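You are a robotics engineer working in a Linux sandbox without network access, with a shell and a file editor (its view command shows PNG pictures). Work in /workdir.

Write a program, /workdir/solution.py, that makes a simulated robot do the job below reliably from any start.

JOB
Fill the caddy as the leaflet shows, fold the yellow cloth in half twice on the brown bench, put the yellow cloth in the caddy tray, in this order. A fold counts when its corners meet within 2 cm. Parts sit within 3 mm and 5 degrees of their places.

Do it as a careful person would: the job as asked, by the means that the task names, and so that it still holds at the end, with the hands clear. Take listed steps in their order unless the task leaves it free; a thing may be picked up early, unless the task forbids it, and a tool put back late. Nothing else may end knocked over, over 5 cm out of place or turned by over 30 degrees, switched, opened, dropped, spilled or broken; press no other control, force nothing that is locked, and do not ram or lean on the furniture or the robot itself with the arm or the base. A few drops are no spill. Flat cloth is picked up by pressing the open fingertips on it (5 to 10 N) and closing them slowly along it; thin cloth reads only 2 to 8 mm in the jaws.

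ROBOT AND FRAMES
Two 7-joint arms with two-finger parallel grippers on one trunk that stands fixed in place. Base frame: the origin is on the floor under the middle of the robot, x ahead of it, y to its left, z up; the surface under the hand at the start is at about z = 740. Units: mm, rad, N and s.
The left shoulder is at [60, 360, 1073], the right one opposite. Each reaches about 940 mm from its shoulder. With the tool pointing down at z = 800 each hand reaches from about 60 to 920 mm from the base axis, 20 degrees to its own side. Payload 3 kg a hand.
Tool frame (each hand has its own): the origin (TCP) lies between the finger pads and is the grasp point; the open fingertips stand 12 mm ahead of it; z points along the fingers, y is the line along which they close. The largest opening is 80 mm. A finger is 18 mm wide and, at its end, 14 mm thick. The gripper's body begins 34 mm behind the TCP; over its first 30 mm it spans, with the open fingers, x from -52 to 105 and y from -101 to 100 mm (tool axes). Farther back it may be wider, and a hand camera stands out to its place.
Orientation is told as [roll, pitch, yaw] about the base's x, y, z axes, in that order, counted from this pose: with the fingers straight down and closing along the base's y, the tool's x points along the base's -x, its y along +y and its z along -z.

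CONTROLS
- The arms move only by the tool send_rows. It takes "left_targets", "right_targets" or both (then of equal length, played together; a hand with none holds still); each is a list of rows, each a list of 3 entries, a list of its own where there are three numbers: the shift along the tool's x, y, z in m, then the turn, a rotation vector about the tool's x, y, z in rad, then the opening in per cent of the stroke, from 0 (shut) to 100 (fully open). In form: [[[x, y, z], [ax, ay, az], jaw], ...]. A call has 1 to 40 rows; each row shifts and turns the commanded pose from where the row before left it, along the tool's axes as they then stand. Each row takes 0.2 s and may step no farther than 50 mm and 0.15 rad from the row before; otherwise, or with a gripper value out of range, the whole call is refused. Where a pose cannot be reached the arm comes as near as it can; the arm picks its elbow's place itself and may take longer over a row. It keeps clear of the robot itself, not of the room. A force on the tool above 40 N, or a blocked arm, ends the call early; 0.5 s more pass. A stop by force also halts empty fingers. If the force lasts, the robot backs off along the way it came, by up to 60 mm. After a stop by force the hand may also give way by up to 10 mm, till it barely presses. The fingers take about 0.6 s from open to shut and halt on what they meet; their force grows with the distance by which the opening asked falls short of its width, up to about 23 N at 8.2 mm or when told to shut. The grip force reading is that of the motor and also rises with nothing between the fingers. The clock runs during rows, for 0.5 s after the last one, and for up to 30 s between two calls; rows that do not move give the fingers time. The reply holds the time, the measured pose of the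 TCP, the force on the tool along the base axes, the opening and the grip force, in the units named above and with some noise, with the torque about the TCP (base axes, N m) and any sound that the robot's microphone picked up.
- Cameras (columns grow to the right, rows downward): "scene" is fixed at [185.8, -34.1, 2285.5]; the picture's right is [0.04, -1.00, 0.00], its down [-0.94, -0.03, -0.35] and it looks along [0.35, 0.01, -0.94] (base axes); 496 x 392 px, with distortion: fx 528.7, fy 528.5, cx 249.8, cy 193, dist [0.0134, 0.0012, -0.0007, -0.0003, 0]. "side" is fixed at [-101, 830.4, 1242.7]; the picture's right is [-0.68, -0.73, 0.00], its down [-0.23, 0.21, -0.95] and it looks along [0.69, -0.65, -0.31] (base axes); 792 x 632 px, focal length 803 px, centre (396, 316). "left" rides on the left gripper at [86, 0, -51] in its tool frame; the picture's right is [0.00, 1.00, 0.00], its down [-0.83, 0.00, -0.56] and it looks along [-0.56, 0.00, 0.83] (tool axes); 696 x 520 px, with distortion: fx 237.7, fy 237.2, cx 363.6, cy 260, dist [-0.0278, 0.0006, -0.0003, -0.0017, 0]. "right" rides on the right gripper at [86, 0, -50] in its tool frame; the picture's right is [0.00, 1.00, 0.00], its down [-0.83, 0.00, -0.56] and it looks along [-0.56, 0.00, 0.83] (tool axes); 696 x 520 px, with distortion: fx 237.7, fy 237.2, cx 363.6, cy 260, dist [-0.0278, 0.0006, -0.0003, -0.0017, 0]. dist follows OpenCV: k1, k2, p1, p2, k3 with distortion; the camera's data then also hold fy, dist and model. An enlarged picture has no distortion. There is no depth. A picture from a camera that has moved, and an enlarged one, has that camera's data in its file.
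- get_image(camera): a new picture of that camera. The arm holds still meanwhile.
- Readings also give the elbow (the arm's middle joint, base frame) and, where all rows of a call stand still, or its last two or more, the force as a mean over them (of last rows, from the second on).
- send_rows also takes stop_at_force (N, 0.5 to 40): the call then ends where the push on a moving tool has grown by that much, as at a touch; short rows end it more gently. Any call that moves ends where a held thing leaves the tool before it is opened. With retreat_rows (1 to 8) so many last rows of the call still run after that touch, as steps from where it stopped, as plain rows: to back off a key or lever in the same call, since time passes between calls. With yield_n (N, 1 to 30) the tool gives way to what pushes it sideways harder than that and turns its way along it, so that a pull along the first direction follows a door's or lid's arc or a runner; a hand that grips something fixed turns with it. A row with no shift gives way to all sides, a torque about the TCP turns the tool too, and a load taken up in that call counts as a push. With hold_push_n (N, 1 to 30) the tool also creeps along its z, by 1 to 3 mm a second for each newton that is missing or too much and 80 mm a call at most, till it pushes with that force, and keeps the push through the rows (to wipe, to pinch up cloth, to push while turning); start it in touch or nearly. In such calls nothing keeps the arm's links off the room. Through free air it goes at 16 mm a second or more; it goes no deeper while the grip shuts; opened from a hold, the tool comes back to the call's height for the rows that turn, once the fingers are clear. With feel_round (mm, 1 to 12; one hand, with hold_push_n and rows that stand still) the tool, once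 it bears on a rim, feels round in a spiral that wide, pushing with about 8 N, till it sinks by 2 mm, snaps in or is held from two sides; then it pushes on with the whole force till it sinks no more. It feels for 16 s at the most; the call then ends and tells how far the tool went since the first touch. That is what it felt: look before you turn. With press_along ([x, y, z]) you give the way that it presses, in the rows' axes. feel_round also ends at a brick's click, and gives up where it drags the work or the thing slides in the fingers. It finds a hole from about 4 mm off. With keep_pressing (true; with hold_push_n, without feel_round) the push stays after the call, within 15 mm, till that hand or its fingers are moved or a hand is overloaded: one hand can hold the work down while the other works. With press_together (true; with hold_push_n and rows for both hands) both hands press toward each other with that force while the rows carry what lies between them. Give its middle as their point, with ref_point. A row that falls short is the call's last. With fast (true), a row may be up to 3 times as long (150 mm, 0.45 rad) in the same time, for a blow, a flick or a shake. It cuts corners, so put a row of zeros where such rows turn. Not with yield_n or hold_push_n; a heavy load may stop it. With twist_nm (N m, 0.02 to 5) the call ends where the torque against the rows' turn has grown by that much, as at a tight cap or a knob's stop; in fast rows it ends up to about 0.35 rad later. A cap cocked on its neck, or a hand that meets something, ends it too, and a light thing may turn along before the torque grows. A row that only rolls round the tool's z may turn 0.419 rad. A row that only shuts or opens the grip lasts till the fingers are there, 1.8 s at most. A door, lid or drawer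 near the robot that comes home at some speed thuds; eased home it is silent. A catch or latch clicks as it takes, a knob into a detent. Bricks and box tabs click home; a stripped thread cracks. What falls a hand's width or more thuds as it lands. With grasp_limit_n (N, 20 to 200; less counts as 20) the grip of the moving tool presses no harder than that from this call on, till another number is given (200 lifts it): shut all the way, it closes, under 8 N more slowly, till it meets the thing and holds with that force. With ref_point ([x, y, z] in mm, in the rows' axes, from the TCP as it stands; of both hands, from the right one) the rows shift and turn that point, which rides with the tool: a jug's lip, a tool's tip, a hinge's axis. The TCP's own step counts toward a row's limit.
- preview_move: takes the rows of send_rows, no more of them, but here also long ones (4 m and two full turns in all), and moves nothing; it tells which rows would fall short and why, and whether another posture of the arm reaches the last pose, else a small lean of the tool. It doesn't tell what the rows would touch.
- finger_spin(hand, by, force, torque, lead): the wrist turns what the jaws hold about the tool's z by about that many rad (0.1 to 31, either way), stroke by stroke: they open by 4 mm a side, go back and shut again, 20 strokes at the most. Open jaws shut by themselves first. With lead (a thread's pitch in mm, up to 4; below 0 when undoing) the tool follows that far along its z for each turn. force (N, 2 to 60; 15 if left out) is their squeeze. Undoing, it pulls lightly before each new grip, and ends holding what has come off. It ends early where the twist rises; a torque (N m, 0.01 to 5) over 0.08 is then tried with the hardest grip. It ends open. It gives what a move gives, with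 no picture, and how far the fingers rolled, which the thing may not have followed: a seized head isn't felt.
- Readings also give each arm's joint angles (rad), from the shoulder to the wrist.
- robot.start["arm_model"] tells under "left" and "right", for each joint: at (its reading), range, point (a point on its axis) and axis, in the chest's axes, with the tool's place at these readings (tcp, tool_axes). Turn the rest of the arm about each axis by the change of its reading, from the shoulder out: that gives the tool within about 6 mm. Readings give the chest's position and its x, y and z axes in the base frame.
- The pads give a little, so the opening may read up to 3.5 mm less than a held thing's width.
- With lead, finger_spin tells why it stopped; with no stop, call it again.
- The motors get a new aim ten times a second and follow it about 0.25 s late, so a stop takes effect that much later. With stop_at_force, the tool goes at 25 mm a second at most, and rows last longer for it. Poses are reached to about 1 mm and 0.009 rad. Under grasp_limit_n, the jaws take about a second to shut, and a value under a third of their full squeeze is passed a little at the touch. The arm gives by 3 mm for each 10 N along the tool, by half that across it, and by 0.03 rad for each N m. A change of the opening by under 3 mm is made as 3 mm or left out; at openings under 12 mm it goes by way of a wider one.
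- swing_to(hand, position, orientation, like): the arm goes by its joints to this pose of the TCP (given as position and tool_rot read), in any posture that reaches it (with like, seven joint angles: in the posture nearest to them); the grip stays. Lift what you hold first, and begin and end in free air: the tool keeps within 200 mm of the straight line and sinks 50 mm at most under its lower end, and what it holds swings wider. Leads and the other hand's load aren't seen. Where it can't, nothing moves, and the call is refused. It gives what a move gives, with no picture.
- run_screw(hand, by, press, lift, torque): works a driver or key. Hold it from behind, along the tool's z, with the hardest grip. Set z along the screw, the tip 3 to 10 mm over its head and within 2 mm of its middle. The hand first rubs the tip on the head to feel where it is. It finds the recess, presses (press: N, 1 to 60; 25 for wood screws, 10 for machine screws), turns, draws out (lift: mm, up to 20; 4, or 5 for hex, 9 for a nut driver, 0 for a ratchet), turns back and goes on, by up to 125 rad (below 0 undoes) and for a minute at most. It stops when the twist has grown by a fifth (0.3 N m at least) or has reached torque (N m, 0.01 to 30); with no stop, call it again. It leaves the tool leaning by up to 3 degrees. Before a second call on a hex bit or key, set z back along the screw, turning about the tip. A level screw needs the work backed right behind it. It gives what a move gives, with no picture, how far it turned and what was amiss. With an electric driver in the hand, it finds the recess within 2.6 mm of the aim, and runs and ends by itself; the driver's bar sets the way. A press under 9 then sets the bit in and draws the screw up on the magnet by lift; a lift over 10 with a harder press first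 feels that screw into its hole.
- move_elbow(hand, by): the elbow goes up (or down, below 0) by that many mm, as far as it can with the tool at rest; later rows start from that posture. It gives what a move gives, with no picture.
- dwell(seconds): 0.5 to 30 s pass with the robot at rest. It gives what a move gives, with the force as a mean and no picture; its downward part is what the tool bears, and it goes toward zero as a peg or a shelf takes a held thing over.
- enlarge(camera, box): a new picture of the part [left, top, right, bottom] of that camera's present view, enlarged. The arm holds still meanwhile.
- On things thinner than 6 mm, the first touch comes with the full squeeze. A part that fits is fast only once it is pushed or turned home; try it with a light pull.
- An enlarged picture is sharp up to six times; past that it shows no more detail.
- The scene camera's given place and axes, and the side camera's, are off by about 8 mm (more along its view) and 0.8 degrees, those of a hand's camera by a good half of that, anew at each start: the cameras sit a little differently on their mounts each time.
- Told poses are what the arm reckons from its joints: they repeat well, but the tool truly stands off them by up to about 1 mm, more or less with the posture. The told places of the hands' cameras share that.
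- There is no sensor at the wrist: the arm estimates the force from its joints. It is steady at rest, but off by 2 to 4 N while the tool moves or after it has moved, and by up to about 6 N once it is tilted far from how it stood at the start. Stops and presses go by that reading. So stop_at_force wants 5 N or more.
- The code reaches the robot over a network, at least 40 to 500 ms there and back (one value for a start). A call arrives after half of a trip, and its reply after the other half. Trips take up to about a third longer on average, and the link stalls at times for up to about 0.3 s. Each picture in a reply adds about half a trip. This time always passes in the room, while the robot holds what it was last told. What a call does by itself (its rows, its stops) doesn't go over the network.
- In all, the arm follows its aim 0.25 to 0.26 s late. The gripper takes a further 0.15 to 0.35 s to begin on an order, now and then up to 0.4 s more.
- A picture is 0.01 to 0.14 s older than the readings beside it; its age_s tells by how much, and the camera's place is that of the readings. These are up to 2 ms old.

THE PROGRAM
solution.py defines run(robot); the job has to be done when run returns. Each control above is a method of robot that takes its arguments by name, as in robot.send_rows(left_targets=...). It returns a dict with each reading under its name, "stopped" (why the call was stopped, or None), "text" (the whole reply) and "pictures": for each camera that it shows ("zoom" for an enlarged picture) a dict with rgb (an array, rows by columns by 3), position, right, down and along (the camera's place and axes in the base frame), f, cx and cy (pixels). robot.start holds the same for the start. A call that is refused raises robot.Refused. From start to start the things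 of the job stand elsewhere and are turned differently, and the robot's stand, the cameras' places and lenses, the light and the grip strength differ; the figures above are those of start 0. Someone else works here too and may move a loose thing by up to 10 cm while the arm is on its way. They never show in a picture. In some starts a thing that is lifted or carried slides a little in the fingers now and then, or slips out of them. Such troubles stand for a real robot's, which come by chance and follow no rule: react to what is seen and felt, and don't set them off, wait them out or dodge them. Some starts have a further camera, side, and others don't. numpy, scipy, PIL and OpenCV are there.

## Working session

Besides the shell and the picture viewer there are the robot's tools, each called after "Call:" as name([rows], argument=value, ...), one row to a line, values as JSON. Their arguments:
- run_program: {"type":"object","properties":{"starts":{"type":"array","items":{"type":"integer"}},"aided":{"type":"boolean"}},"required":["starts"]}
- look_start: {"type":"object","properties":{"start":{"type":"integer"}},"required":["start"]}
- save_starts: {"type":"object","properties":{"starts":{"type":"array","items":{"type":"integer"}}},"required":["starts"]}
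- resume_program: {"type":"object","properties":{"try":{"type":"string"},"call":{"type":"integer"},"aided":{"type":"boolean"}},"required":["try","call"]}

Start 0 reads:
time_s: 0.0
left_position: [345.2, 668.0, 1086.0]
left_tool_rot: [0.0, -0.002, 0.003]
left_ft_force: [0.0, 0.0, 0.0]
left_torque: [0.0, 0.0, 0.0]
left_finger_gap: 79.9
left_grip_force: 0.1
left_joint angles: [-0.815, -0.401, -0.009, 2.449, -0.002, 1.093, -0.819]
left_elbow: [27.0, 326.0, 1396.0]
right_position: [586.5, -158.6, 997.4]
right_tool_rot: [0.0, 0.001, 0.002]
right_ft_force: [0.0, 0.0, 0.0]
right_torque: [0.0, 0.0, 0.0]
right_finger_gap: 79.9
right_grip_force: 0.1
right_joint angles: [0.291, 0.129, 0.075, 2.103, -0.012, 0.909, 0.372]
right_elbow: [176.1, -318.8, 1376.0]
chest position: [0.0, 0.2, 1072.8]
chest axes: [[1.0, 0.0, 0.0], [0.0, 1.0, 0.0], [0.0, 0.0, 1.0]]
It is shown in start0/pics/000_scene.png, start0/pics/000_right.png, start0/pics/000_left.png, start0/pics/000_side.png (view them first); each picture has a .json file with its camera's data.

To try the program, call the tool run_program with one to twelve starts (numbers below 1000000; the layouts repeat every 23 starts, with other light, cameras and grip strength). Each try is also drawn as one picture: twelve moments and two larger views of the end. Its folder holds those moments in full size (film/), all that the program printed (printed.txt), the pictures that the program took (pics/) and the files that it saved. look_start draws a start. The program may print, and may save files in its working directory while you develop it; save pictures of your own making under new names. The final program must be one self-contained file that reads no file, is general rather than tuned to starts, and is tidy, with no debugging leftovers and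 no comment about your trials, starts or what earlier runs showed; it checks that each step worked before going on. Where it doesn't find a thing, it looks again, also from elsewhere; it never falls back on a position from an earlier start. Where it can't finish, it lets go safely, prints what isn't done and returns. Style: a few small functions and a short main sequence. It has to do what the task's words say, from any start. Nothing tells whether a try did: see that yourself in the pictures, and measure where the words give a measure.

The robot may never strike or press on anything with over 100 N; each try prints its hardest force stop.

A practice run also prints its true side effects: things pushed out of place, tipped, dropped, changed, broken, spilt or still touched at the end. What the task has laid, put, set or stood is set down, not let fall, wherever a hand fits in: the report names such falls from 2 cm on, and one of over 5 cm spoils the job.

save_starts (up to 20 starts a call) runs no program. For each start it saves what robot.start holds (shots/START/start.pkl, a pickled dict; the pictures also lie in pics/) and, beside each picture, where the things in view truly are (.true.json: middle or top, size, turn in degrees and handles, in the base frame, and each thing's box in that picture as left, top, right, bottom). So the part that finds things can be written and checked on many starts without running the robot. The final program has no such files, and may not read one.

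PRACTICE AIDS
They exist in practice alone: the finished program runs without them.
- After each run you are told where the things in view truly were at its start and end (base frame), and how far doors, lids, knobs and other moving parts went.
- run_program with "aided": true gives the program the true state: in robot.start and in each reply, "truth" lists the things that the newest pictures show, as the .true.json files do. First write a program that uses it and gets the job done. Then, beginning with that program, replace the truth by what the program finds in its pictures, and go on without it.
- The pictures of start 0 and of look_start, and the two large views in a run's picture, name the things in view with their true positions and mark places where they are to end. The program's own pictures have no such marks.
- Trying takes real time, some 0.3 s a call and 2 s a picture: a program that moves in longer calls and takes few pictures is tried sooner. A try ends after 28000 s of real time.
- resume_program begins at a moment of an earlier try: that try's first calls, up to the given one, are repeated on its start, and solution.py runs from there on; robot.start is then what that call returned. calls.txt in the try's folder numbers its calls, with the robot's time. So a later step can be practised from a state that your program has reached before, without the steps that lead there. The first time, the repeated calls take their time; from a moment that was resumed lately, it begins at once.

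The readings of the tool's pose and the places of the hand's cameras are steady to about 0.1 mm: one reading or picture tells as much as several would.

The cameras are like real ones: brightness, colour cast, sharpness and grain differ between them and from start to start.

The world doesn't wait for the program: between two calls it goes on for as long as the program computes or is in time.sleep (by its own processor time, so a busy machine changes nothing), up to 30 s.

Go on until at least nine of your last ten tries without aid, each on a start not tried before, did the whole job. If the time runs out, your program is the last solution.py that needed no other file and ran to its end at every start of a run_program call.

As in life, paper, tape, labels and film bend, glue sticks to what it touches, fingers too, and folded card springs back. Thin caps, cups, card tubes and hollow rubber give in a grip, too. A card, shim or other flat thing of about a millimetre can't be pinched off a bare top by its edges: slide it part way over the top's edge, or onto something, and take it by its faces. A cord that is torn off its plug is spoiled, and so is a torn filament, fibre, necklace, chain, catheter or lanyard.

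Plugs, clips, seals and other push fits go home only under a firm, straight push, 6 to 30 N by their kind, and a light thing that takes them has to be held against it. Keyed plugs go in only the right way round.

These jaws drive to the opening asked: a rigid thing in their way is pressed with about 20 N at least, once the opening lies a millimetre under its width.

```bash
cd /workdir; ls -laR . | head -50; for f in start0/pics/*.json; do echo $f; cat $f; echo; done; nproc; python3 -c "import cv2, numpy, scipy; print(cv2.__version__, numpy.__version__, scipy.__version__)"
```

```text
.:
total 16
drwxr-xr-x  4 agent agent 4096 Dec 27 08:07 .
drwxr-xr-x 22 root  root  4096 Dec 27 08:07 ..
drwxr-xr-x  2 agent agent 4096 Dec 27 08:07 pics
drwxr-xr-x  3 agent agent 4096 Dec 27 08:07 start0

./pics:
total 8
drwxr-xr-x 2 agent agent 4096 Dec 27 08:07 .
drwxr-xr-x 4 agent agent 4096 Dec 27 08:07 ..

./start0:
total 12
drwxr-xr-x 3 agent agent 4096 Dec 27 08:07 .
drwxr-xr-x 4 agent agent 4096 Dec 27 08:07 ..
drwxr-xr-x 2 agent agent 4096 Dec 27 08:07 pics

./start0/pics:
total 1884
drwxr-xr-x 2 agent agent   4096 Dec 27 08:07 .
drwxr-xr-x 3 agent agent   4096 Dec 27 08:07 ..
-rw-r--r-- 1 agent agent    274 Jan  1  1970 000_left.json
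-rw-r--r-- 1 agent agent 452504 Jan  1  1970 000_left.png
-rw-r--r-- 1 agent agent    269 Jan  1  1970 000_right.json
-rw-r--r-- 1 agent agent 539462 Jan  1  1970 000_right.png
-rw-r--r-- 1 agent agent    275 Jan  1  1970 000_scene.json
-rw-r--r-- 1 agent agent 265254 Jan  1  1970 000_scene.png
-rw-r--r-- 1 agent agent    198 Jan  1  1970 000_side.json
-rw-r--r-- 1 agent agent 639964 Jan  1  1970 000_side.png
start0/pics/000_left.json
{"position": [259.5, 668.4, 1136.5], "right": [-0.0031, 1.0, -0.0004], "down": [0.8269, 0.0028, 0.5624], "along": [0.5624, 0.0014, -0.8269], "f": 237.7, "cx": 363.6, "cy": 260.0, "fy": 237.2, "dist": [-0.0278, 0.0006, -0.0003, -0.0017, 0], "model": "radial", "age_s": 0.025}
start0/pics/000_right.json
{"position": [500.3, -159.9, 1047.5], "right": [-0.0023, 1.0, 0.0], "down": [0.828, 0.0019, 0.5608], "along": [0.5608, 0.0013, -0.828], "f": 237.7, "cx": 363.6, "cy": 260.0, "fy": 237.2, "dist": [-0.0278, 0.0006, -0.0003, -0.0017, 0], "model": "radial", "age_s": 0.027}
start0/pics/000_scene.json
{"position": [185.8, -34.1, 2285.5], "right": [0.0364, -0.9993, 0.0], "down": [-0.9367, -0.0342, -0.3485], "along": [0.3482, 0.0127, -0.9373], "f": 528.7, "cx": 249.8, "cy": 193.0, "fy": 528.5, "dist": [0.0134, 0.0012, -0.0007, -0.0003, 0], "model": "radial", "age_s": 0.063}
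start0/pics/000_side.json
{"position": [-101.0, 830.4, 1242.7], "right": [-0.6843, -0.7292, 0.0], "down": [-0.2274, 0.2134, -0.9501], "along": [0.6929, -0.6501, -0.3119], "f": 802.9, "cx": 396.0, "cy": 316.0, "age_s": 0.058}
2
4.12.0 2.3.5 1.16.1
```

View /workdir/start0/pics/000_scene.png

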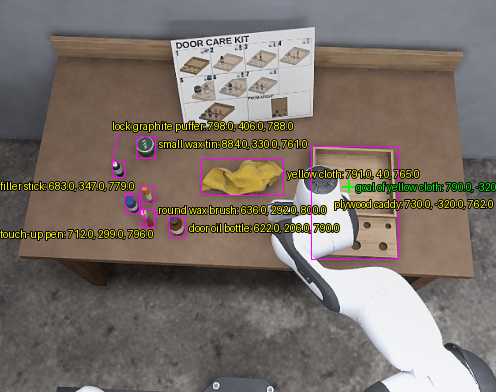

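View /workdir/start0/pics/000_right.png

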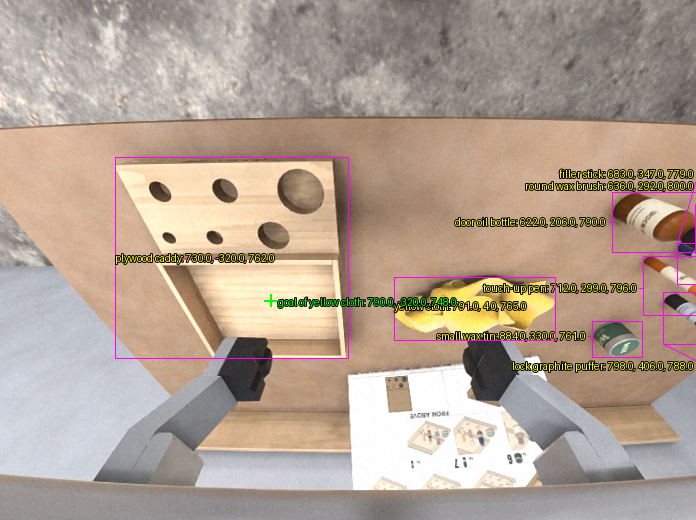

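View /workdir/start0/pics/000_left.png

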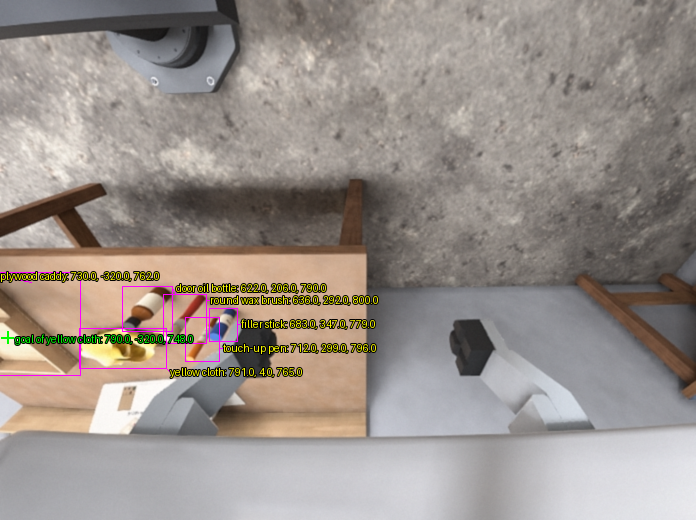

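View /workdir/start0/pics/000_side.png

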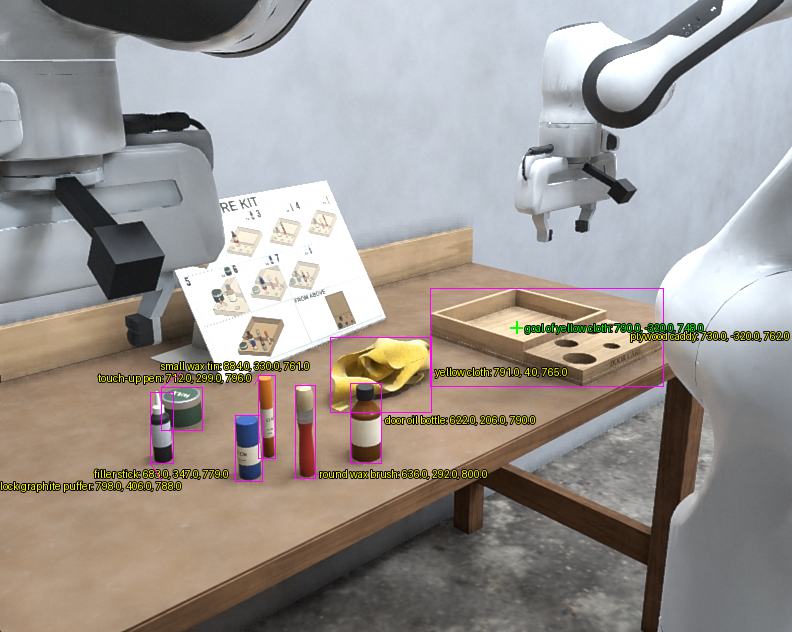

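Call:
save_starts(starts=[0,1,2,3,4,5,6,7,8,9,10,11])

```text
shots/0: start.pkl, pics/000_scene.true.json, pics/000_right.true.json, pics/000_left.true.json, pics/000_side.true.json
shots/1: start.pkl, pics/000_scene.true.json, pics/000_right.true.json, pics/000_left.true.json, pics/000_side.true.json
shots/2: start.pkl, pics/000_scene.true.json, pics/000_right.true.json, pics/000_left.true.json, pics/000_side.true.json
shots/3: start.pkl, pics/000_scene.true.json, pics/000_right.true.json, pics/000_left.true.json, pics/000_side.true.json
shots/4: start.pkl, pics/000_scene.true.json, pics/000_right.true.json, pics/000_left.true.json, pics/000_side.true.json
shots/5: start.pkl, pics/000_scene.true.json, pics/000_right.true.json, pics/000_left.true.json, pics/000_side.true.json
shots/6: start.pkl, pics/000_scene.true.json, pics/000_right.true.json, pics/000_left.true.json, pics/000_side.true.json
shots/7: start.pkl, pics/000_scene.true.json, pics/000_right.true.json, pics/000_left.true.json, pics/000_side.true.json
shots/8: start.pkl, pics/000_scene.true.json, pics/000_right.true.json, pics/000_left.true.json, pics/000_side.true.json
shots/9: start.pkl, pics/000_scene.true.json, pics/000_right.true.json, pics/000_left.true.json, pics/000_side.true.json
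shots/10: start.pkl, pics/000_scene.true.json, pics/000_right.true.json, pics/000_left.true.json, pics/000_side.true.json
shots/11: start.pkl, pics/000_scene.true.json, pics/000_right.true.json, pics/000_left.true.json, pics/000_side.true.json
```

Call:
save_starts(starts=[12,13,14,15,16,17,18,19,20,21,22])

```text
shots/12: start.pkl, pics/000_scene.true.json, pics/000_right.true.json, pics/000_left.true.json, pics/000_side.true.json
shots/13: start.pkl, pics/000_scene.true.json, pics/000_right.true.json, pics/000_left.true.json, pics/000_side.true.json
shots/14: start.pkl, pics/000_scene.true.json, pics/000_right.true.json, pics/000_left.true.json, pics/000_side.true.json
shots/15: start.pkl, pics/000_scene.true.json, pics/000_right.true.json, pics/000_left.true.json, pics/000_side.true.json
shots/16: start.pkl, pics/000_scene.true.json, pics/000_right.true.json, pics/000_left.true.json, pics/000_side.true.json
shots/17: start.pkl, pics/000_scene.true.json, pics/000_right.true.json, pics/000_left.true.json, pics/000_side.true.json
shots/18: start.pkl, pics/000_scene.true.json, pics/000_right.true.json, pics/000_left.true.json, pics/000_side.true.json
shots/19: start.pkl, pics/000_scene.true.json, pics/000_right.true.json, pics/000_left.true.json, pics/000_side.true.json
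shots/20: start.pkl, pics/000_scene.true.json, pics/000_right.true.json, pics/000_left.true.json, pics/000_side.true.json
shots/21: start.pkl, pics/000_scene.true.json, pics/000_right.true.json, pics/000_left.true.json, pics/000_side.true.json
shots/22: start.pkl, pics/000_scene.true.json, pics/000_right.true.json, pics/000_left.true.json, pics/000_side.true.json
```

```bash
cd /workdir; cat shots/0/pics/000_scene.true.json; echo; python3 -c "
import pickle
s=pickle.load(open('shots/0/start.pkl','rb'))
for k,v in s.items():
    if k=='pictures':
        for c,p in v.items(): print(c,{a:(b if a!='rgb' else b.shape) for a,b in p.items()})
    else: print(k, v)
"
```

```text
{"time_s": 0.0, "things": [{"name": "door oil bottle", "centre": [622.0, 206.0, 790.0], "size": [40.0, 40.0, 100.0], "yaw": 21.0, "tilt": 0, "foot_top_z": [740.0, 840.0], "box": [169, 216, 185, 236]}, {"name": "round wax brush", "centre": [636.0, 292.0, 800.0], "size": [23.0, 23.0, 121.0], "yaw": -100.0, "tilt": 0, "foot_top_z": [740.0, 861.0], "box": [140, 209, 154, 227]}, {"name": "touch-up pen", "centre": [712.0, 299.0, 796.0], "size": [17.0, 17.0, 112.0], "yaw": -69.0, "tilt": 0, "foot_top_z": [740.0, 852.0], "box": [141, 186, 154, 203]}, {"name": "small wax tin", "centre": [884.0, 330.0, 761.0], "size": [55.0, 55.0, 43.0], "yaw": 20.0, "tilt": 0, "foot_top_z": [740.0, 783.0], "box": [136, 136, 155, 158]}, {"name": "filler stick", "centre": [683.0, 347.0, 779.0], "size": [29.0, 29.0, 78.0], "yaw": 173.0, "tilt": 0, "foot_top_z": [740.0, 818.0], "box": [124, 195, 139, 213]}, {"name": "lock graphite puffer", "centre": [798.0, 406.0, 788.0], "size": [24.0, 24.0, 96.0], "yaw": -1.0, "tilt": 0, "foot_top_z": [740.0, 836.0], "box": [112, 161, 124, 177]}, {"name": "yellow cloth", "centre": [791.0, 4.0, 765.0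], "corners": [[797.0, -94.0, 767.0], [842.0, -92.0, 749.0], [772.0, 148.0, 743.0], [753.0, 143.0, 741.0]], "top_z": 808.0, "own_corners": [[752.0, -11.0, 741.0], [830.0, -107.0, 746.0], [752.0, -44.0, 779.0], [753.0, 143.0, 741.0]], "lies_open": 0.2, "box": [201, 159, 283, 195]}, {"name": "brown bench", "top": [871.0, 0.0, 740.0], "size": [1340.0, 696.0], "yaw": -90.0}, {"name": "caddy tray", "top": [790.0, -320.0, 748.0], "size": [232.0, 202.0], "yaw": -90.0}, {"name": "plywood caddy", "centre": [730.0, -320.0, 762.0], "size": [250.0, 340.0, 45.0], "yaw": -90.0, "tilt": 0, "foot_top_z": [740.0, 785.0], "box": [311, 146, 398, 259]}]}
stopped None
text time_s: 0.0
left_position: [345.2, 668.0, 1086.0]
left_tool_rot: [0.0, -0.002, 0.003]
left_ft_force: [0.0, 0.0, 0.0]
left_torque: [0.0, 0.0, 0.0]
left_finger_gap: 79.9
left_grip_force: 0.1
left_joint angles: [-0.815, -0.401, -0.009, 2.449, -0.002, 1.093, -0.819]
left_elbow: [27.0, 326.0, 1396.0]
right_position: [586.5, -158.6, 997.4]
right_tool_rot: [0.0, 0.001, 0.002]
right_ft_force: [0.0, 0.0, 0.0]
right_torque: [0.0, 0.0, 0.0]
right_finger_gap: 79.9
right_grip_force: 0.1
right_joint angles: [0.291, 0.129, 0.075, 2.103, -0.012, 0.909, 0.372]
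right_elbow: [176.1, -318.8, 1376.0]
chest position: [0.0, 0.2, 1072.8]
chest axes: [[1.0, 0.0, 0.0], [0.0, 1.0, 0.0], [0.0, 0.0, 1.0]]
time_s 0.0
left_position [345.2, 668.0, 1086.0]
left_tool_rot [0.0, -0.002, 0.003]
left_ft_force [0.0, 0.0, 0.0]
left_torque [0.0, 0.0, 0.0]
left_finger_gap 79.9
left_grip_force 0.1
left_joint angles [-0.815, -0.401, -0.009, 2.449, -0.002, 1.093, -0.819]
left_elbow [27.0, 326.0, 1396.0]
right_position [586.5, -158.6, 997.4]
right_tool_rot [0.0, 0.001, 0.002]
right_ft_force [0.0, 0.0, 0.0]
right_torque [0.0, 0.0, 0.0]
right_finger_gap 79.9
right_grip_force 0.1
right_joint angles [0.291, 0.129, 0.075, 2.103, -0.012, 0.909, 0.372]
right_elbow [176.1, -318.8, 1376.0]
chest position [0.0, 0.2, 1072.8]
chest axes [[1.0, 0.0, 0.0], [0.0, 1.0, 0.0], [0.0, 0.0, 1.0]]
scene {'position': array([ 185.8,  -34.1, 2285.5]), 'right': array([ 0.0364, -0.9993,  0.    ]), 'down': array([-0.9367, -0.0342, -0.3485]), 'along': array([ 0.3482,  0.0127, -0.9373]), 'f': 528.7, 'cx': 249.8, 'cy': 193.0, 'fy': 528.5, 'dist': array([ 0.0134,  0.0012, -0.0007, -0.0003,  0.    ]), 'model': 'radial', 'age_s': 0.063, 'rgb': (392, 496, 3)}
right {'position': array([ 500.3, -159.9, 1047.5]), 'right': array([-0.0023,  1.    ,  0.    ]), 'down': array([0.828 , 0.0019, 0.5608]), 'along': array([ 0.5608,  0.0013, -0.828 ]), 'f': 237.7, 'cx': 363.6, 'cy': 260.0, 'fy': 237.2, 'dist': array([-0.0278,  0.0006, -0.0003, -0.0017,  0.    ]), 'model': 'radial', 'age_s': 0.027, 'rgb': (520, 696, 3)}
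left {'position': array([ 259.5,  668.4, 1136.5]), 'right': array([-3.1e-03,  1.0e+00, -4.0e-04]), 'down': array([0.8269, 0.0028, 0.5624]), 'along': array([ 0.5624,  0.0014, -0.8269]), 'f': 237.7, 'cx': 363.6, 'cy': 260.0, 'fy': 237.2, 'dist': array([-0.0278,  0.0006, -0.0003, -0.0017,  0.    ]), 'model': 'radial', 'age_s': 0.025, 'rgb': (520, 696, 3)}
side {'position': array([-101. ,  830.4, 1242.7]), 'right': array([-0.6843, -0.7292,  0.    ]), 'down': array([-0.2274,  0.2134, -0.9501]), 'along': array([ 0.6929, -0.6501, -0.3119]), 'f': 802.9, 'cx': 396.0, 'cy': 316.0, 'age_s': 0.058, 'rgb': (632, 792, 3)}
arm_model {'left': {'at': [-0.81577, -0.40073, -0.00803, 2.4487, -0.00227, 1.09327, -0.81943], 'range': [[-2.86234, 2.86234], [-1.72788, 1.72788], [-2.86234, 2.86234], [0.10472, 3.03687], [-2.86234, 2.86234], [-0.57596, 3.12414], [-3.64774, 2.07694]], 'point': [[60.0, 360.0, 0.0], [60.0, 360.0, 0.0], [-24.5, 270.2, 291.0], [27.1, 326.0, 323.1], [285.0, 603.7, 220.1], [285.0, 603.7, 220.1], [345.0, 668.1, 113.1]], 'axis': [[0.0, 0.0, -1.0], [-0.7283, 0.6853, 0.0], [0.2673, 0.2841, -0.9208], [-0.7333, 0.68, -0.0031], [-0.605, -0.6504, 0.4593], [-0.7325, 0.6807, -0.001], [-0.001, 0.0005, 1.0]], 'slides': [False, False, False, False, False, False, False], 'tcp': [345.1, 668.1, 13.1], 'tool_axes': [[-1.0, -0.0027, -0.001], [-0.0027, 1.0, -0.0005], [0.001, -0.0005, -1.0]]}, 'right': {'at': [0.29199, 0.12985, 0.07487, 2.10399, -0.01204, 0.90932, 0.37158], 'range': [[-2.86234, 2.86234], [-1.72788, 1.72788], [-2.86234, 2.86234], [0.10472, 3.03687], [-2.86234, 2.86234], [-0.57596, 3.12414], [-3.64774, 2.07694]], 'point': [[60.0, -360.0, 0.0], [60.0, -360.0, 0.0], [99.2, -348.2, 313.3], [175.5, -318.8, 302.7], [505.0, -190.7, 131.5], [505.0, -190.7, 131.5], [586.8, -158.6, 24.4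]], 'axis': [[0.0, 0.0, 1.0], [-0.2879, 0.9576, 0.0], [0.1239, 0.0373, 0.9916], [-0.3582, 0.9336, 0.0097], [0.734, 0.2879, -0.6151], [-0.365, 0.931, 0.0002], [-0.0012, -0.0002, -1.0]], 'slides': [False, False, False, False, False, False, False], 'tcp': [586.6, -158.6, -75.6], 'tool_axes': [[-1.0, -0.0021, 0.0012], [-0.0021, 1.0, -0.0002], [-0.0012, -0.0002, -1.0]]}}
```

```bash
cd /workdir; mkdir -p dev; cat > dev/ov.py <<'E'
import pickle, json, numpy as np, cv2
ims=[]
for i in range(23):
    s=pickle.load(open(f'shots/{i}/start.pkl','rb'))
    t=json.load(open(f'shots/{i}/pics/000_scene.true.json'))
    print(i, list(s['pictures']), s['left_position'], s['right_position'], s['chest position'], s['pictures']['scene']['position'], s['pictures']['scene']['rgb'].shape)
    o=[]
    for th in t['things']:
        c=th.get('centre',th.get('top'))
        o.append(f"{th['name'].split()[-1]}:{[int(x) for x in c]}"+(f"{[int(x) for x in th['size']]}" if 'size' in th else f" open{th['lies_open']} top{th['top_z']}")+(f"y{th['yaw']:.0f}" if th['name'].split()[-1] in('caddy','bench') else ''))
    print('    ',' '.join(o).replace(', ',','))
    im=s['pictures']['scene']['rgb'].copy()
    im=cv2.resize(im,(496,392))
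    cv2.putText(im,str(i),(5,20),0,0.7,(255,0,0),2)
    ims.append(im)
ims.append(ims[0]*0)
for k in range(2):
    g=np.vstack([np.hstack([x[:320] for x in ims[k*12+r*4:k*12+r*4+4]]) for r in range(3)])
    cv2.imwrite(f'dev/ov{k}.png',g[...,::-1])
E
python3 dev/ov.py
```

```text
0 ['scene', 'right', 'left', 'side'] [345.2, 668.0, 1086.0] [586.5, -158.6, 997.4] [0.0, 0.2, 1072.8] [ 185.8  -34.1 2285.5] (392, 496, 3)
     bottle:[622,206,790][40,40,100] brush:[636,292,800][23,23,121] pen:[712,299,796][17,17,112] tin:[884,330,761][55,55,43] stick:[683,347,779][29,29,78] puffer:[798,406,788][24,24,96] cloth:[791,4,765] open0.2 top808.0 bench:[871,0,740][1340,696]y-90 tray:[790,-320,748][232,202] caddy:[730,-320,762][250,340,45]y-90
1 ['scene', 'right', 'left', 'side'] [501.5, 403.4, 1057.2] [624.5, -143.9, 1001.1] [-0.0, -0.1, 1073.1] [ 707.4  123.2 1893.4] (392, 496, 3)
     bottle:[587,335,790][40,40,100] brush:[849,415,800][23,23,121] pen:[739,313,796][17,17,112] tin:[785,642,761][55,55,43] stick:[945,463,779][29,29,78] puffer:[665,331,788][24,24,96] cloth:[746,227,760] open0.25 top801.0 bench:[871,150,740][1340,696]y-90 tray:[790,-170,748][232,202] caddy:[730,-170,762][250,340,45]y-90
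2 ['scene', 'right', 'left', 'side'] [640.8, 206.7, 1006.7] [616.3, -255.3, 1002.0] [0.1, 0.1, 1073.1] [ 734.  -328.8 2177.6] (392, 496, 3)
     bottle:[534,279,790][40,40,100] brush:[727,312,800][23,23,121] pen:[812,197,796][17,17,112] tin:[662,412,761][55,55,43] stick:[637,186,779][29,29,78] puffer:[586,180,788][24,24,96] cloth:[802,-29,761] open0.22 top805.0 bench:[871,-50,740][1340,696]y-90 tray:[790,-370,748][232,202] caddy:[730,-370,762][250,340,45]y-90
3 ['scene', 'right', 'left', 'side'] [407.0, 596.8, 1016.0] [517.8, -312.9, 1085.3] [-0.0, -0.0, 1073.1] [ 425.7  209.  1974.5] (392, 496, 3)
     bottle:[695,53,790][40,40,100] brush:[807,117,800][23,23,121] pen:[716,190,796][17,17,112] tin:[614,143,761][55,55,43] stick:[587,46,779][29,29,78] puffer:[621,292,788][24,24,96] cloth:[761,-119,761] open0.23 top797.0 bench:[871,-150,740][1340,696]y-90 tray:[790,-470,748][232,202] caddy:[730,-470,762][250,340,45]y-90
4 ['scene', 'right', 'left', 'side'] [620.9, 174.9, 998.3] [527.0, -284.3, 1007.3] [-0.0, -0.0, 1073.1] [ 472.9 -305.9 1809.9] (392, 496, 3)
     bottle:[818,129,790][40,40,100] brush:[642,116,800][23,23,121] pen:[749,143,796][17,17,112] tin:[611,218,761][55,55,43] stick:[744,325,779][29,29,78] puffer:[569,46,788][24,24,96] cloth:[791,-99,764] open0.21 top803.0 bench:[871,-150,740][1340,696]y-90 tray:[790,-470,748][232,202] caddy:[730,-470,762][250,340,45]y-90
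5 ['scene', 'right', 'left', 'side'] [643.5, 197.2, 1053.5] [591.1, -372.2, 1078.8] [0.2, 0.1, 1073.0] [ 383.  -503.1 2118.2] (392, 496, 3)
     bottle:[827,321,790][40,40,100] brush:[752,148,800][23,23,121] pen:[706,103,796][17,17,112] tin:[887,171,761][55,55,43] stick:[674,-3,779][29,29,78] puffer:[660,357,788][24,24,96] cloth:[824,-110,764] open0.21 top810.0 bench:[871,-150,740][1340,696]y-90 tray:[790,-470,748][232,202] caddy:[730,-470,762][250,340,45]y-90
6 ['scene', 'right', 'left', 'side'] [507.7, 154.9, 1062.5] [574.6, -287.7, 1004.4] [-0.0, -0.1, 1073.0] [ 879.6   31.2 1805.5] (392, 496, 3)
     bottle:[808,163,790][40,40,100] brush:[721,269,800][23,23,121] pen:[743,44,796][17,17,112] tin:[600,220,761][55,55,43] stick:[685,214,779][29,29,78] puffer:[667,14,788][24,24,96] cloth:[734,-77,762] open0.21 top806.0 bench:[871,-150,740][1340,696]y-90 tray:[790,-470,748][232,202] caddy:[730,-470,762][250,340,45]y-90
7 ['scene', 'right', 'left', 'side'] [556.7, 151.0, 1088.4] [575.7, -312.8, 1013.3] [0.1, -0.0, 1073.1] [ 396.6 -296.4 1788.4] (392, 496, 3)
     bottle:[708,239,790][40,40,100] brush:[823,245,800][23,23,121] pen:[794,165,796][17,17,112] tin:[932,228,761][55,55,43] stick:[565,262,779][29,29,78] puffer:[663,86,788][24,24,96] cloth:[796,-79,766] open0.2 top814.0 bench:[871,-150,740][1340,696]y-90 tray:[790,-470,748][232,202] caddy:[730,-470,762][250,340,45]y-90
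8 ['scene', 'right', 'left', 'side'] [400.5, 606.1, 1013.2] [492.3, -267.6, 1084.8] [-0.0, -0.1, 1073.0] [ 363.6 -168.6 1972.1] (392, 496, 3)
     bottle:[761,97,790][40,40,100] brush:[826,154,800][23,23,121] pen:[662,24,796][17,17,112] tin:[633,180,761][55,55,43] stick:[564,327,779][29,29,78] puffer:[876,300,788][24,24,96] cloth:[721,-112,763] open0.25 top807.0 bench:[871,-150,740][1340,696]y-90 tray:[790,-470,748][232,202] caddy:[730,-470,762][250,340,45]y-90
9 ['scene', 'right', 'left', 'side'] [598.2, 328.9, 1024.4] [557.3, -238.4, 1077.8] [0.1, -0.1, 1073.2] [ 404.2 -259.4 2158.1] (392, 496, 3)
     bottle:[800,435,790][40,40,100] brush:[848,355,800][23,23,121] pen:[748,219,796][17,17,112] tin:[639,415,761][55,55,43] stick:[636,116,779][29,29,78] puffer:[625,224,788][24,24,96] cloth:[830,56,766] open0.21 top811.0 bench:[871,-50,740][1340,696]y-90 tray:[790,-370,748][232,202] caddy:[730,-370,762][250,340,45]y-90
10 ['scene', 'right', 'left', 'side'] [327.2, 683.7, 1034.9] [657.7, -178.2, 1022.7] [0.1, -0.0, 1073.1] [ 507.3  414.6 1961.6] (392, 496, 3)
     bottle:[860,296,790][40,40,100] brush:[828,482,800][23,23,121] pen:[699,321,796][17,17,112] tin:[603,159,761][55,55,43] stick:[566,338,779][29,29,78] puffer:[587,279,788][24,24,96] cloth:[806,116,770] open0.19 top828.0 bench:[871,50,740][1340,696]y-90 tray:[790,-270,748][232,202] caddy:[730,-270,762][250,340,45]y-90
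11 ['scene', 'right', 'left', 'side'] [455.4, 311.6, 1089.4] [481.5, -57.9, 992.3] [-0.0, -0.0, 1072.8] [ 515.1  154.2 1893. ] (392, 496, 3)
     bottle:[671,570,790][40,40,100] brush:[739,459,800][23,23,121] pen:[815,275,796][17,17,112] tin:[756,543,761][55,55,43] stick:[604,452,779][29,29,78] puffer:[752,323,788][24,24,96] cloth:[826,71,761] open0.22 top804.0 bench:[871,50,740][1340,696]y-90 tray:[790,-270,748][232,202] caddy:[730,-270,762][250,340,45]y-90
12 ['scene', 'right', 'left', 'side'] [565.3, 285.2, 999.8] [475.3, -208.8, 1015.0] [0.1, -0.0, 1073.0] [ 557.3 -165.9 1826.3] (392, 496, 3)
     bottle:[580,206,790][40,40,100] brush:[639,213,800][23,23,121] pen:[682,278,796][17,17,112] tin:[747,190,761][55,55,43] stick:[826,346,779][29,29,78] puffer:[822,208,788][24,24,96] cloth:[805,23,763] open0.22 top813.0 bench:[871,-50,740][1340,696]y-90 tray:[790,-370,748][232,202] caddy:[730,-370,762][250,340,45]y-90
13 ['scene', 'right', 'left', 'side'] [280.3, 717.5, 1086.9] [545.3, -31.3, 1009.8] [0.1, -0.1, 1072.9] [ 568.   147.9 1999.9] (392, 496, 3)
     bottle:[816,440,790][40,40,100] brush:[861,506,800][23,23,121] pen:[744,389,796][17,17,112] tin:[565,453,761][55,55,43] stick:[720,521,779][29,29,78] puffer:[674,582,788][24,24,96] cloth:[723,199,766] open0.18 top824.0 bench:[871,150,740][1340,696]y-90 tray:[790,-170,748][232,202] caddy:[730,-170,762][250,340,45]y-90
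14 ['scene', 'right', 'left', 'side'] [372.2, 640.9, 1029.7] [574.5, -190.3, 1086.5] [0.1, -0.0, 1072.9] [ 415.1   86.9 1982.5] (392, 496, 3)
     bottle:[688,123,790][40,40,100] brush:[815,254,800][23,23,121] pen:[625,250,796][17,17,112] tin:[649,433,761][55,55,43] stick:[744,196,779][29,29,78] puffer:[947,333,788][24,24,96] cloth:[810,-1,763] open0.2 top809.0 bench:[871,-50,740][1340,696]y-90 tray:[790,-370,748][232,202] caddy:[730,-370,762][250,340,45]y-90
15 ['scene', 'right', 'left', 'side'] [317.6, 691.9, 1056.5] [602.0, -101.0, 1086.5] [-0.1, -0.0, 1073.0] [ 277.9 -103.6 1909.4] (392, 496, 3)
     bottle:[752,535,790][40,40,100] brush:[702,457,800][23,23,121] pen:[833,324,796][17,17,112] tin:[835,400,761][55,55,43] stick:[702,299,779][29,29,78] puffer:[603,421,788][24,24,96] cloth:[792,101,762] open0.22 top804.0 bench:[871,50,740][1340,696]y-90 tray:[790,-270,748][232,202] caddy:[730,-270,762][250,340,45]y-90
16 ['scene', 'right', 'left', 'side'] [576.7, 308.8, 1084.7] [551.8, -181.1, 1031.2] [-0.2, 0.1, 1073.0] [ 442.1 -152.3 1850.1] (392, 496, 3)
     bottle:[628,163,790][40,40,100] brush:[688,315,800][23,23,121] pen:[577,240,796][17,17,112] tin:[674,444,761][55,55,43] stick:[834,347,779][29,29,78] puffer:[887,232,788][24,24,96] cloth:[695,4,761] open0.22 top806.0 bench:[871,-50,740][1340,696]y-90 tray:[790,-370,748][232,202] caddy:[730,-370,762][250,340,45]y-90
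17 ['scene', 'right', 'left', 'side'] [562.4, 340.6, 1044.8] [553.6, -186.0, 985.1] [-0.1, 0.2, 1072.8] [ 547.1   17.2 1836.5] (392, 496, 3)
     bottle:[656,343,790][40,40,100] brush:[775,303,800][23,23,121] pen:[831,265,796][17,17,112] tin:[605,482,761][55,55,43] stick:[658,190,779][29,29,78] puffer:[755,371,788][24,24,96] cloth:[718,74,764] open0.2 top812.0 bench:[871,50,740][1340,696]y-90 tray:[790,-270,748][232,202] caddy:[730,-270,762][250,340,45]y-90
18 ['scene', 'right', 'left', 'side'] [603.7, 21.1, 1035.3] [465.2, -432.5, 1038.2] [0.0, 0.2, 1073.1] [ 494.7 -509.4 1832.6] (392, 496, 3)
     bottle:[765,155,790][40,40,100] brush:[778,39,800][23,23,121] pen:[684,-129,796][17,17,112] tin:[774,-84,761][55,55,43] stick:[615,-69,779][29,29,78] puffer:[854,17,788][24,24,96] cloth:[747,-298,766] open0.2 top808.0 bench:[871,-350,740][1340,696]y-90 tray:[790,-670,748][232,202] caddy:[730,-670,762][250,340,45]y-90
19 ['scene', 'right', 'left', 'side'] [353.6, 660.0, 1075.2] [643.9, -171.5, 1060.4] [0.0, -0.1, 1072.8] [ 500.1  154.  2004.8] (392, 496, 3)
     bottle:[831,237,790][40,40,100] brush:[792,361,800][23,23,121] pen:[709,292,796][17,17,112] tin:[873,365,761][55,55,43] stick:[622,168,779][29,29,78] puffer:[725,355,788][24,24,96] cloth:[811,60,761] open0.27 top803.0 bench:[871,0,740][1340,696]y-90 tray:[790,-320,748][232,202] caddy:[730,-320,762][250,340,45]y-90
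20 ['scene', 'right', 'left', 'side'] [396.5, 611.3, 1022.4] [596.9, -278.2, 1090.2] [-0.1, 0.1, 1073.1] [ 455.9 -255.7 1978.1] (392, 496, 3)
     bottle:[668,224,790][40,40,100] brush:[819,240,800][23,23,121] pen:[620,95,796][17,17,112] tin:[778,328,761][55,55,43] stick:[557,245,779][29,29,78] puffer:[918,139,788][24,24,96] cloth:[776,-45,765] open0.22 top813.0 bench:[871,-150,740][1340,696]y-90 tray:[790,-470,748][232,202] caddy:[730,-470,762][250,340,45]y-90
21 ['scene', 'right', 'left', 'side'] [320.1, 689.6, 1063.1] [606.2, -130.8, 1019.9] [-0.0, 0.0, 1073.1] [ 435.1  168.3 1987.6] (392, 496, 3)
     bottle:[630,335,790][40,40,100] brush:[889,409,800][23,23,121] pen:[598,237,796][17,17,112] tin:[633,456,761][55,55,43] stick:[829,500,779][29,29,78] puffer:[577,182,788][24,24,96] cloth:[762,162,765] open0.21 top811.0 bench:[871,50,740][1340,696]y-90 tray:[790,-270,748][232,202] caddy:[730,-270,762][250,340,45]y-90
22 ['scene', 'right', 'left', 'side'] [484.1, 242.3, 1085.2] [537.0, -143.7, 1015.1] [0.1, -0.0, 1073.0] [ 772.3  -31.7 1864.8] (392, 496, 3)
     bottle:[857,320,790][40,40,100] brush:[669,414,800][23,23,121] pen:[728,329,796][17,17,112] tin:[724,541,761][55,55,43] stick:[576,241,779][29,29,78] puffer:[795,526,788][24,24,96] cloth:[773,58,766] open0.21 top815.0 bench:[871,50,740][1340,696]y-90 tray:[790,-270,748][232,202] caddy:[730,-270,762][250,340,45]y-90
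```

View /workdir/dev/ov0.png

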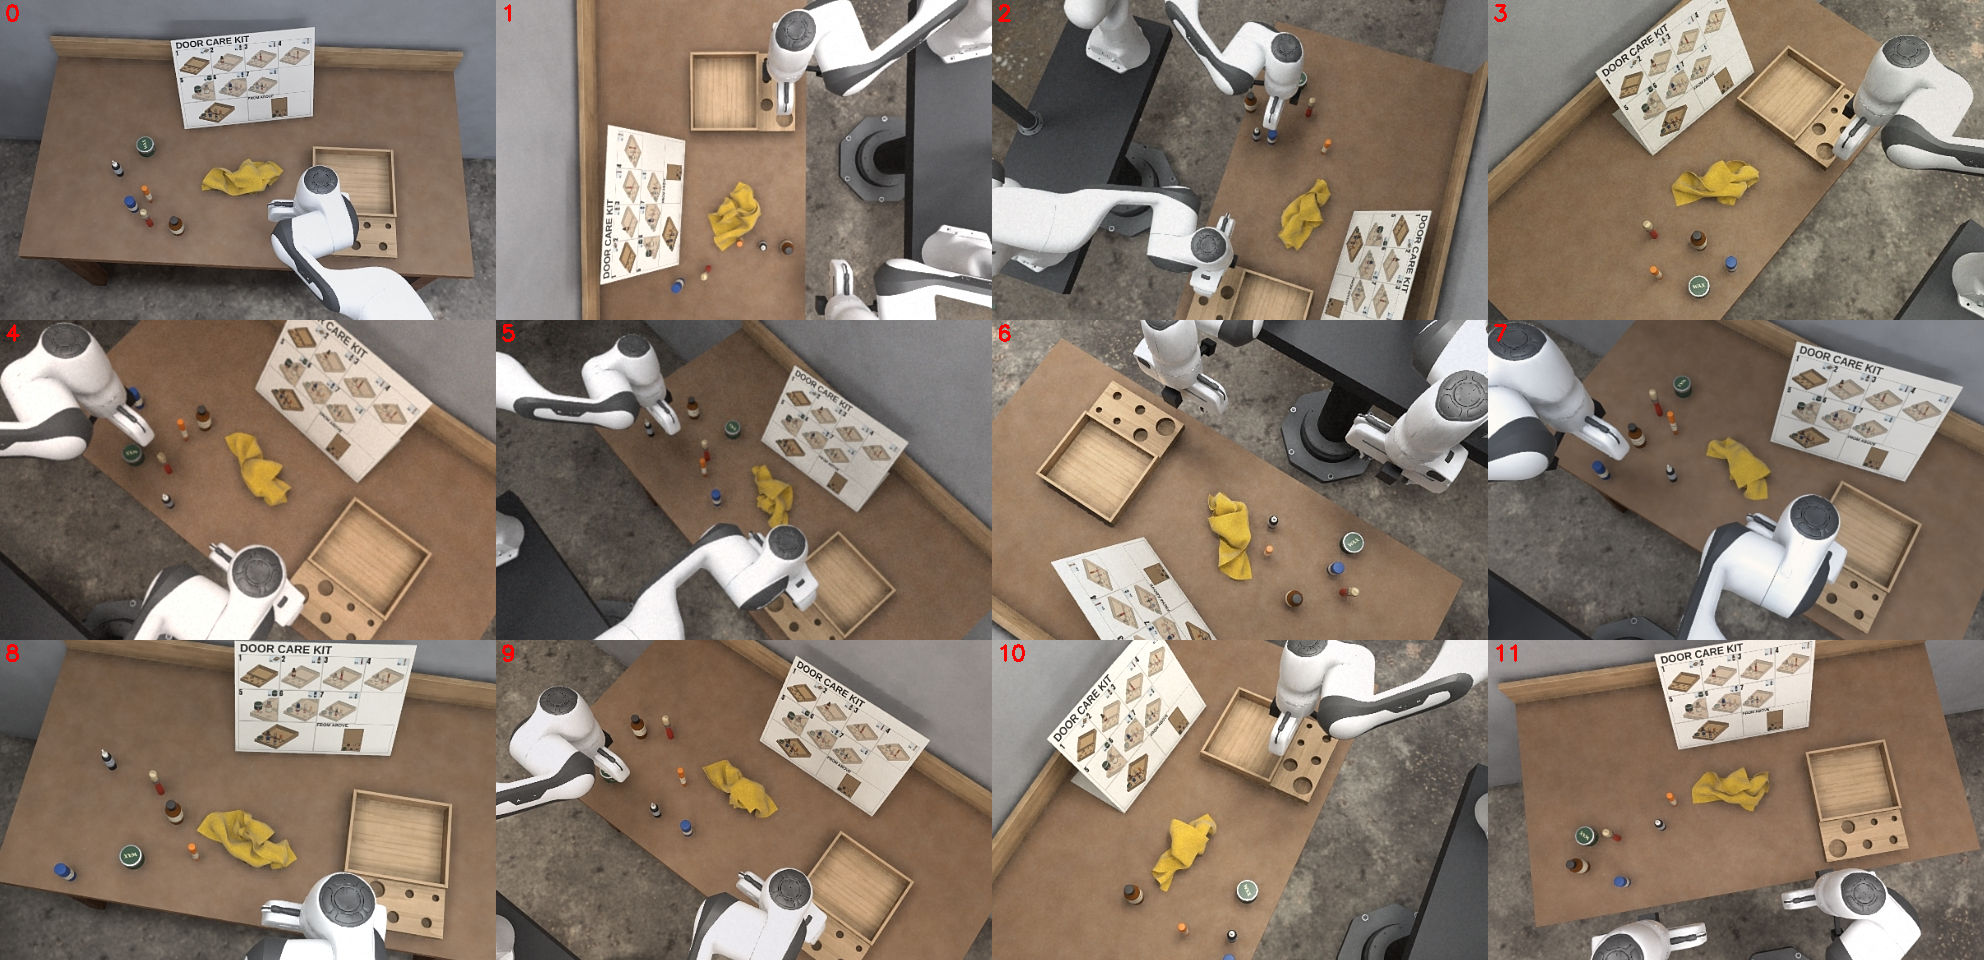

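```bash
cd /workdir; cat > solution.py <<'E'
def run(robot):
    r=robot.enlarge(camera="scene", box=[165,22,320,135])
    print(r["text"]); print({k:(v if k!='rgb' else v.shape) for k,v in r["pictures"]["zoom"].items()})
    r=robot.enlarge(camera="scene", box=[170,45,245,100])
    r=robot.enlarge(camera="scene", box=[240,40,315,95])
    r=robot.enlarge(camera="scene", box=[240,85,315,130])
    r=robot.enlarge(camera="scene", box=[195,145,290,210])
    r=robot.enlarge(camera="right", box=[370,365,490,455])
    r=robot.enlarge(camera="side", box=[160,170,400,370])
    r=robot.enlarge(camera="side", box=[130,360,400,500])
    print(r["text"])
    print(r.get("truth"))
    print([m for m in dir(robot) if not m.startswith('_')])
E
```

```text
(no output)
```

Call:
run_program(starts=[0], aided=true)

```text
start 0: the program ran to its end; ended at 3 s after 8 calls; force stops 0; side effects: none; picture: runs/003_start0/film.png
truly, at the start (base frame, mm): door oil bottle middle [622.0, 206.0, 790.0], turned 21.0 degrees; round wax brush middle [636.0, 292.0, 800.0], turned -100.0 degrees; touch-up pen middle [712.0, 299.0, 796.0], turned -69.0 degrees; small wax tin middle [884.0, 330.0, 761.0], turned 20.0 degrees; filler stick middle [683.0, 347.0, 779.0], turned 173.0 degrees; lock graphite puffer middle [798.0, 406.0, 788.0], turned -1.0 degrees; yellow cloth middle [791.0, 4.0, 765.0], its own corners [[752.0, -11.0, 741.0], [830.0, -107.0, 746.0], [752.0, -44.0, 779.0], [753.0, 143.0, 741.0]], 20% lying open; brown bench top [871.0, 0.0, 740.0], turned -90.0 degrees; caddy tray top [790.0, -320.0, 748.0], turned -90.0 degrees; plywood caddy middle [730.0, -320.0, 762.0], turned -90.0 degrees
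truly, at the end (base frame, mm): door oil bottle middle [622.0, 206.0, 790.0], turned 21.0 degrees; round wax brush middle [636.0, 292.0, 800.0], turned -100.0 degrees; touch-up pen middle [712.0, 299.0, 796.0], turned -69.0 degrees; small wax tin middle [884.0, 330.0, 761.0], turned 20.0 degrees; filler stick middle [683.0, 347.0, 779.0], turned 173.0 degrees; lock graphite puffer middle [798.0, 406.0, 788.0], turned -1.0 degrees; yellow cloth middle [791.0, 4.0, 765.0], its own corners [[752.0, -11.0, 741.0], [830.0, -107.0, 746.0], [752.0, -44.0, 779.0], [753.0, 143.0, 741.0]], 20% lying open; brown bench top [871.0, 0.0, 740.0], turned -90.0 degrees; caddy tray top [790.0, -320.0, 748.0], turned -90.0 degrees; plywood caddy middle [730.0, -320.0, 762.0], turned -90.0 degrees
3.20 times; it has an f, cx and cy of its own
{'position': array([ 185.8,  -34.1, 2285.5]), 'right': array([ 0.0364, -0.9993,  0.    ]), 'down': array([-0.9367, -0.0342, -0.3485]), 'along': array([ 0.3482,  0.0127, -0.9373]), 'f': 1692.5, 'cx': 271.1, 'cy': 559.9, 'age_s': 0.043, 'rgb': (388, 496, 3)}
2.93 times; it has an f, cx and cy of its own
[{'name': 'door oil bottle', 'centre': [622.0, 206.0, 790.0], 'size': [40.0, 40.0, 100.0], 'yaw': 21.0, 'tilt': 0, 'foot_top_z': [740.0, 840.0]}, {'name': 'round wax brush', 'centre': [636.0, 292.0, 800.0], 'size': [23.0, 23.0, 121.0], 'yaw': -100.0, 'tilt': 0, 'foot_top_z': [740.0, 861.0]}, {'name': 'touch-up pen', 'centre': [712.0, 299.0, 796.0], 'size': [17.0, 17.0, 112.0], 'yaw': -69.0, 'tilt': 0, 'foot_top_z': [740.0, 852.0]}, {'name': 'small wax tin', 'centre': [884.0, 330.0, 761.0], 'size': [55.0, 55.0, 43.0], 'yaw': 20.0, 'tilt': 0, 'foot_top_z': [740.0, 783.0]}, {'name': 'filler stick', 'centre': [683.0, 347.0, 779.0], 'size': [29.0, 29.0, 78.0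], 'yaw': 173.0, 'tilt': 0, 'foot_top_z': [740.0, 818.0]}, {'name': 'lock graphite puffer', 'centre': [798.0, 406.0, 788.0], 'size': [24.0, 24.0, 96.0], 'yaw': -1.0, 'tilt': 0, 'foot_top_z': [740.0, 836.0]}, {'name': 'yellow cloth', 'centre': [791.0, 4.0, 765.0], 'corners': [[797.0, -94.0, 767.0], [842.0, -92.0, 749.0], [772.0, 148.0, 743.0], [753.0, 143.0, 741.0]], 'top_z': 808.0, 'own_corners': [[752.0, -11.0, 741.0], [830.0, -107.0, 746.0], [752.0, -44.0, 779.0], [753.0, 143.0, 741.0]], 'lies_open': 0.2}, {'name': 'brown bench', 'top': [871.0, 0.0, 740.0], 'size': [1340.0, 696.0], 'yaw': -90.0}, {'name': 'caddy tray', 'top': [790.0, -320.0, 748.0], 'size': [232.0, 202.0], 'yaw': -90.0}, {'name': 'plywood caddy', 'centre': [730.0, -320.0, 762.0], 'size': [250.0, 340.0, 45.0], 'yaw': -90.0, 'tilt': 0, 'foot_top_z': [740.0, 785.0]}]
['Refused', 'start']
```

```bash
cd /workdir; ls runs/003_start0 runs/003_start0/pics; cat runs/003_start0/calls.txt; cat > dev/mont.py <<'E'
import sys, cv2, numpy as np
def mont(files,out,cols=3,w=640):
    ims=[cv2.imread(f) if isinstance(f,str) else f for f in files]
    ims=[cv2.resize(i,(w,int(i.shape[0]*w/i.shape[1])),interpolation=cv2.INTER_CUBIC if w>i.shape[1] else cv2.INTER_AREA) for i in ims]
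    rows=[]
    for k in range(0,len(ims),cols):
        r=ims[k:k+cols]; h=max(i.shape[0] for i in r)
        r=[np.pad(i,((0,h-i.shape[0]),(0,0),(0,0))) for i in r]
        r+= [np.zeros((h,w,3),np.uint8)]*(cols-len(r))
        rows.append(np.hstack(r))
    cv2.imwrite(out,np.vstack(rows))
if __name__=='__main__':
    mont(sys.argv[4:],sys.argv[1],int(sys.argv[2]),int(sys.argv[3]))
E
python3 dev/mont.py dev/m.png 3 660 runs/003_start0/pics/*zoom*.png
```

```text
runs/003_start0:
calls.txt
film
film.png
pics
printed.txt
solution.py

runs/003_start0/pics:
000_left.json
000_left.png
000_right.json
000_right.png
000_scene.json
000_scene.png
000_side.json
000_side.png
001_zoom.json
001_zoom.png
002_zoom.json
002_zoom.png
003_zoom.json
003_zoom.png
004_zoom.json
004_zoom.png
005_zoom.json
005_zoom.png
006_zoom.json
006_zoom.png
007_zoom.json
007_zoom.png
008_zoom.json
008_zoom.png
1 0.2 s enlarge
2 0.5 s enlarge
3 0.9 s enlarge
4 1.2 s enlarge
5 1.6 s enlarge
6 2.0 s enlarge
7 2.4 s enlarge
8 2.8 s enlarge
```

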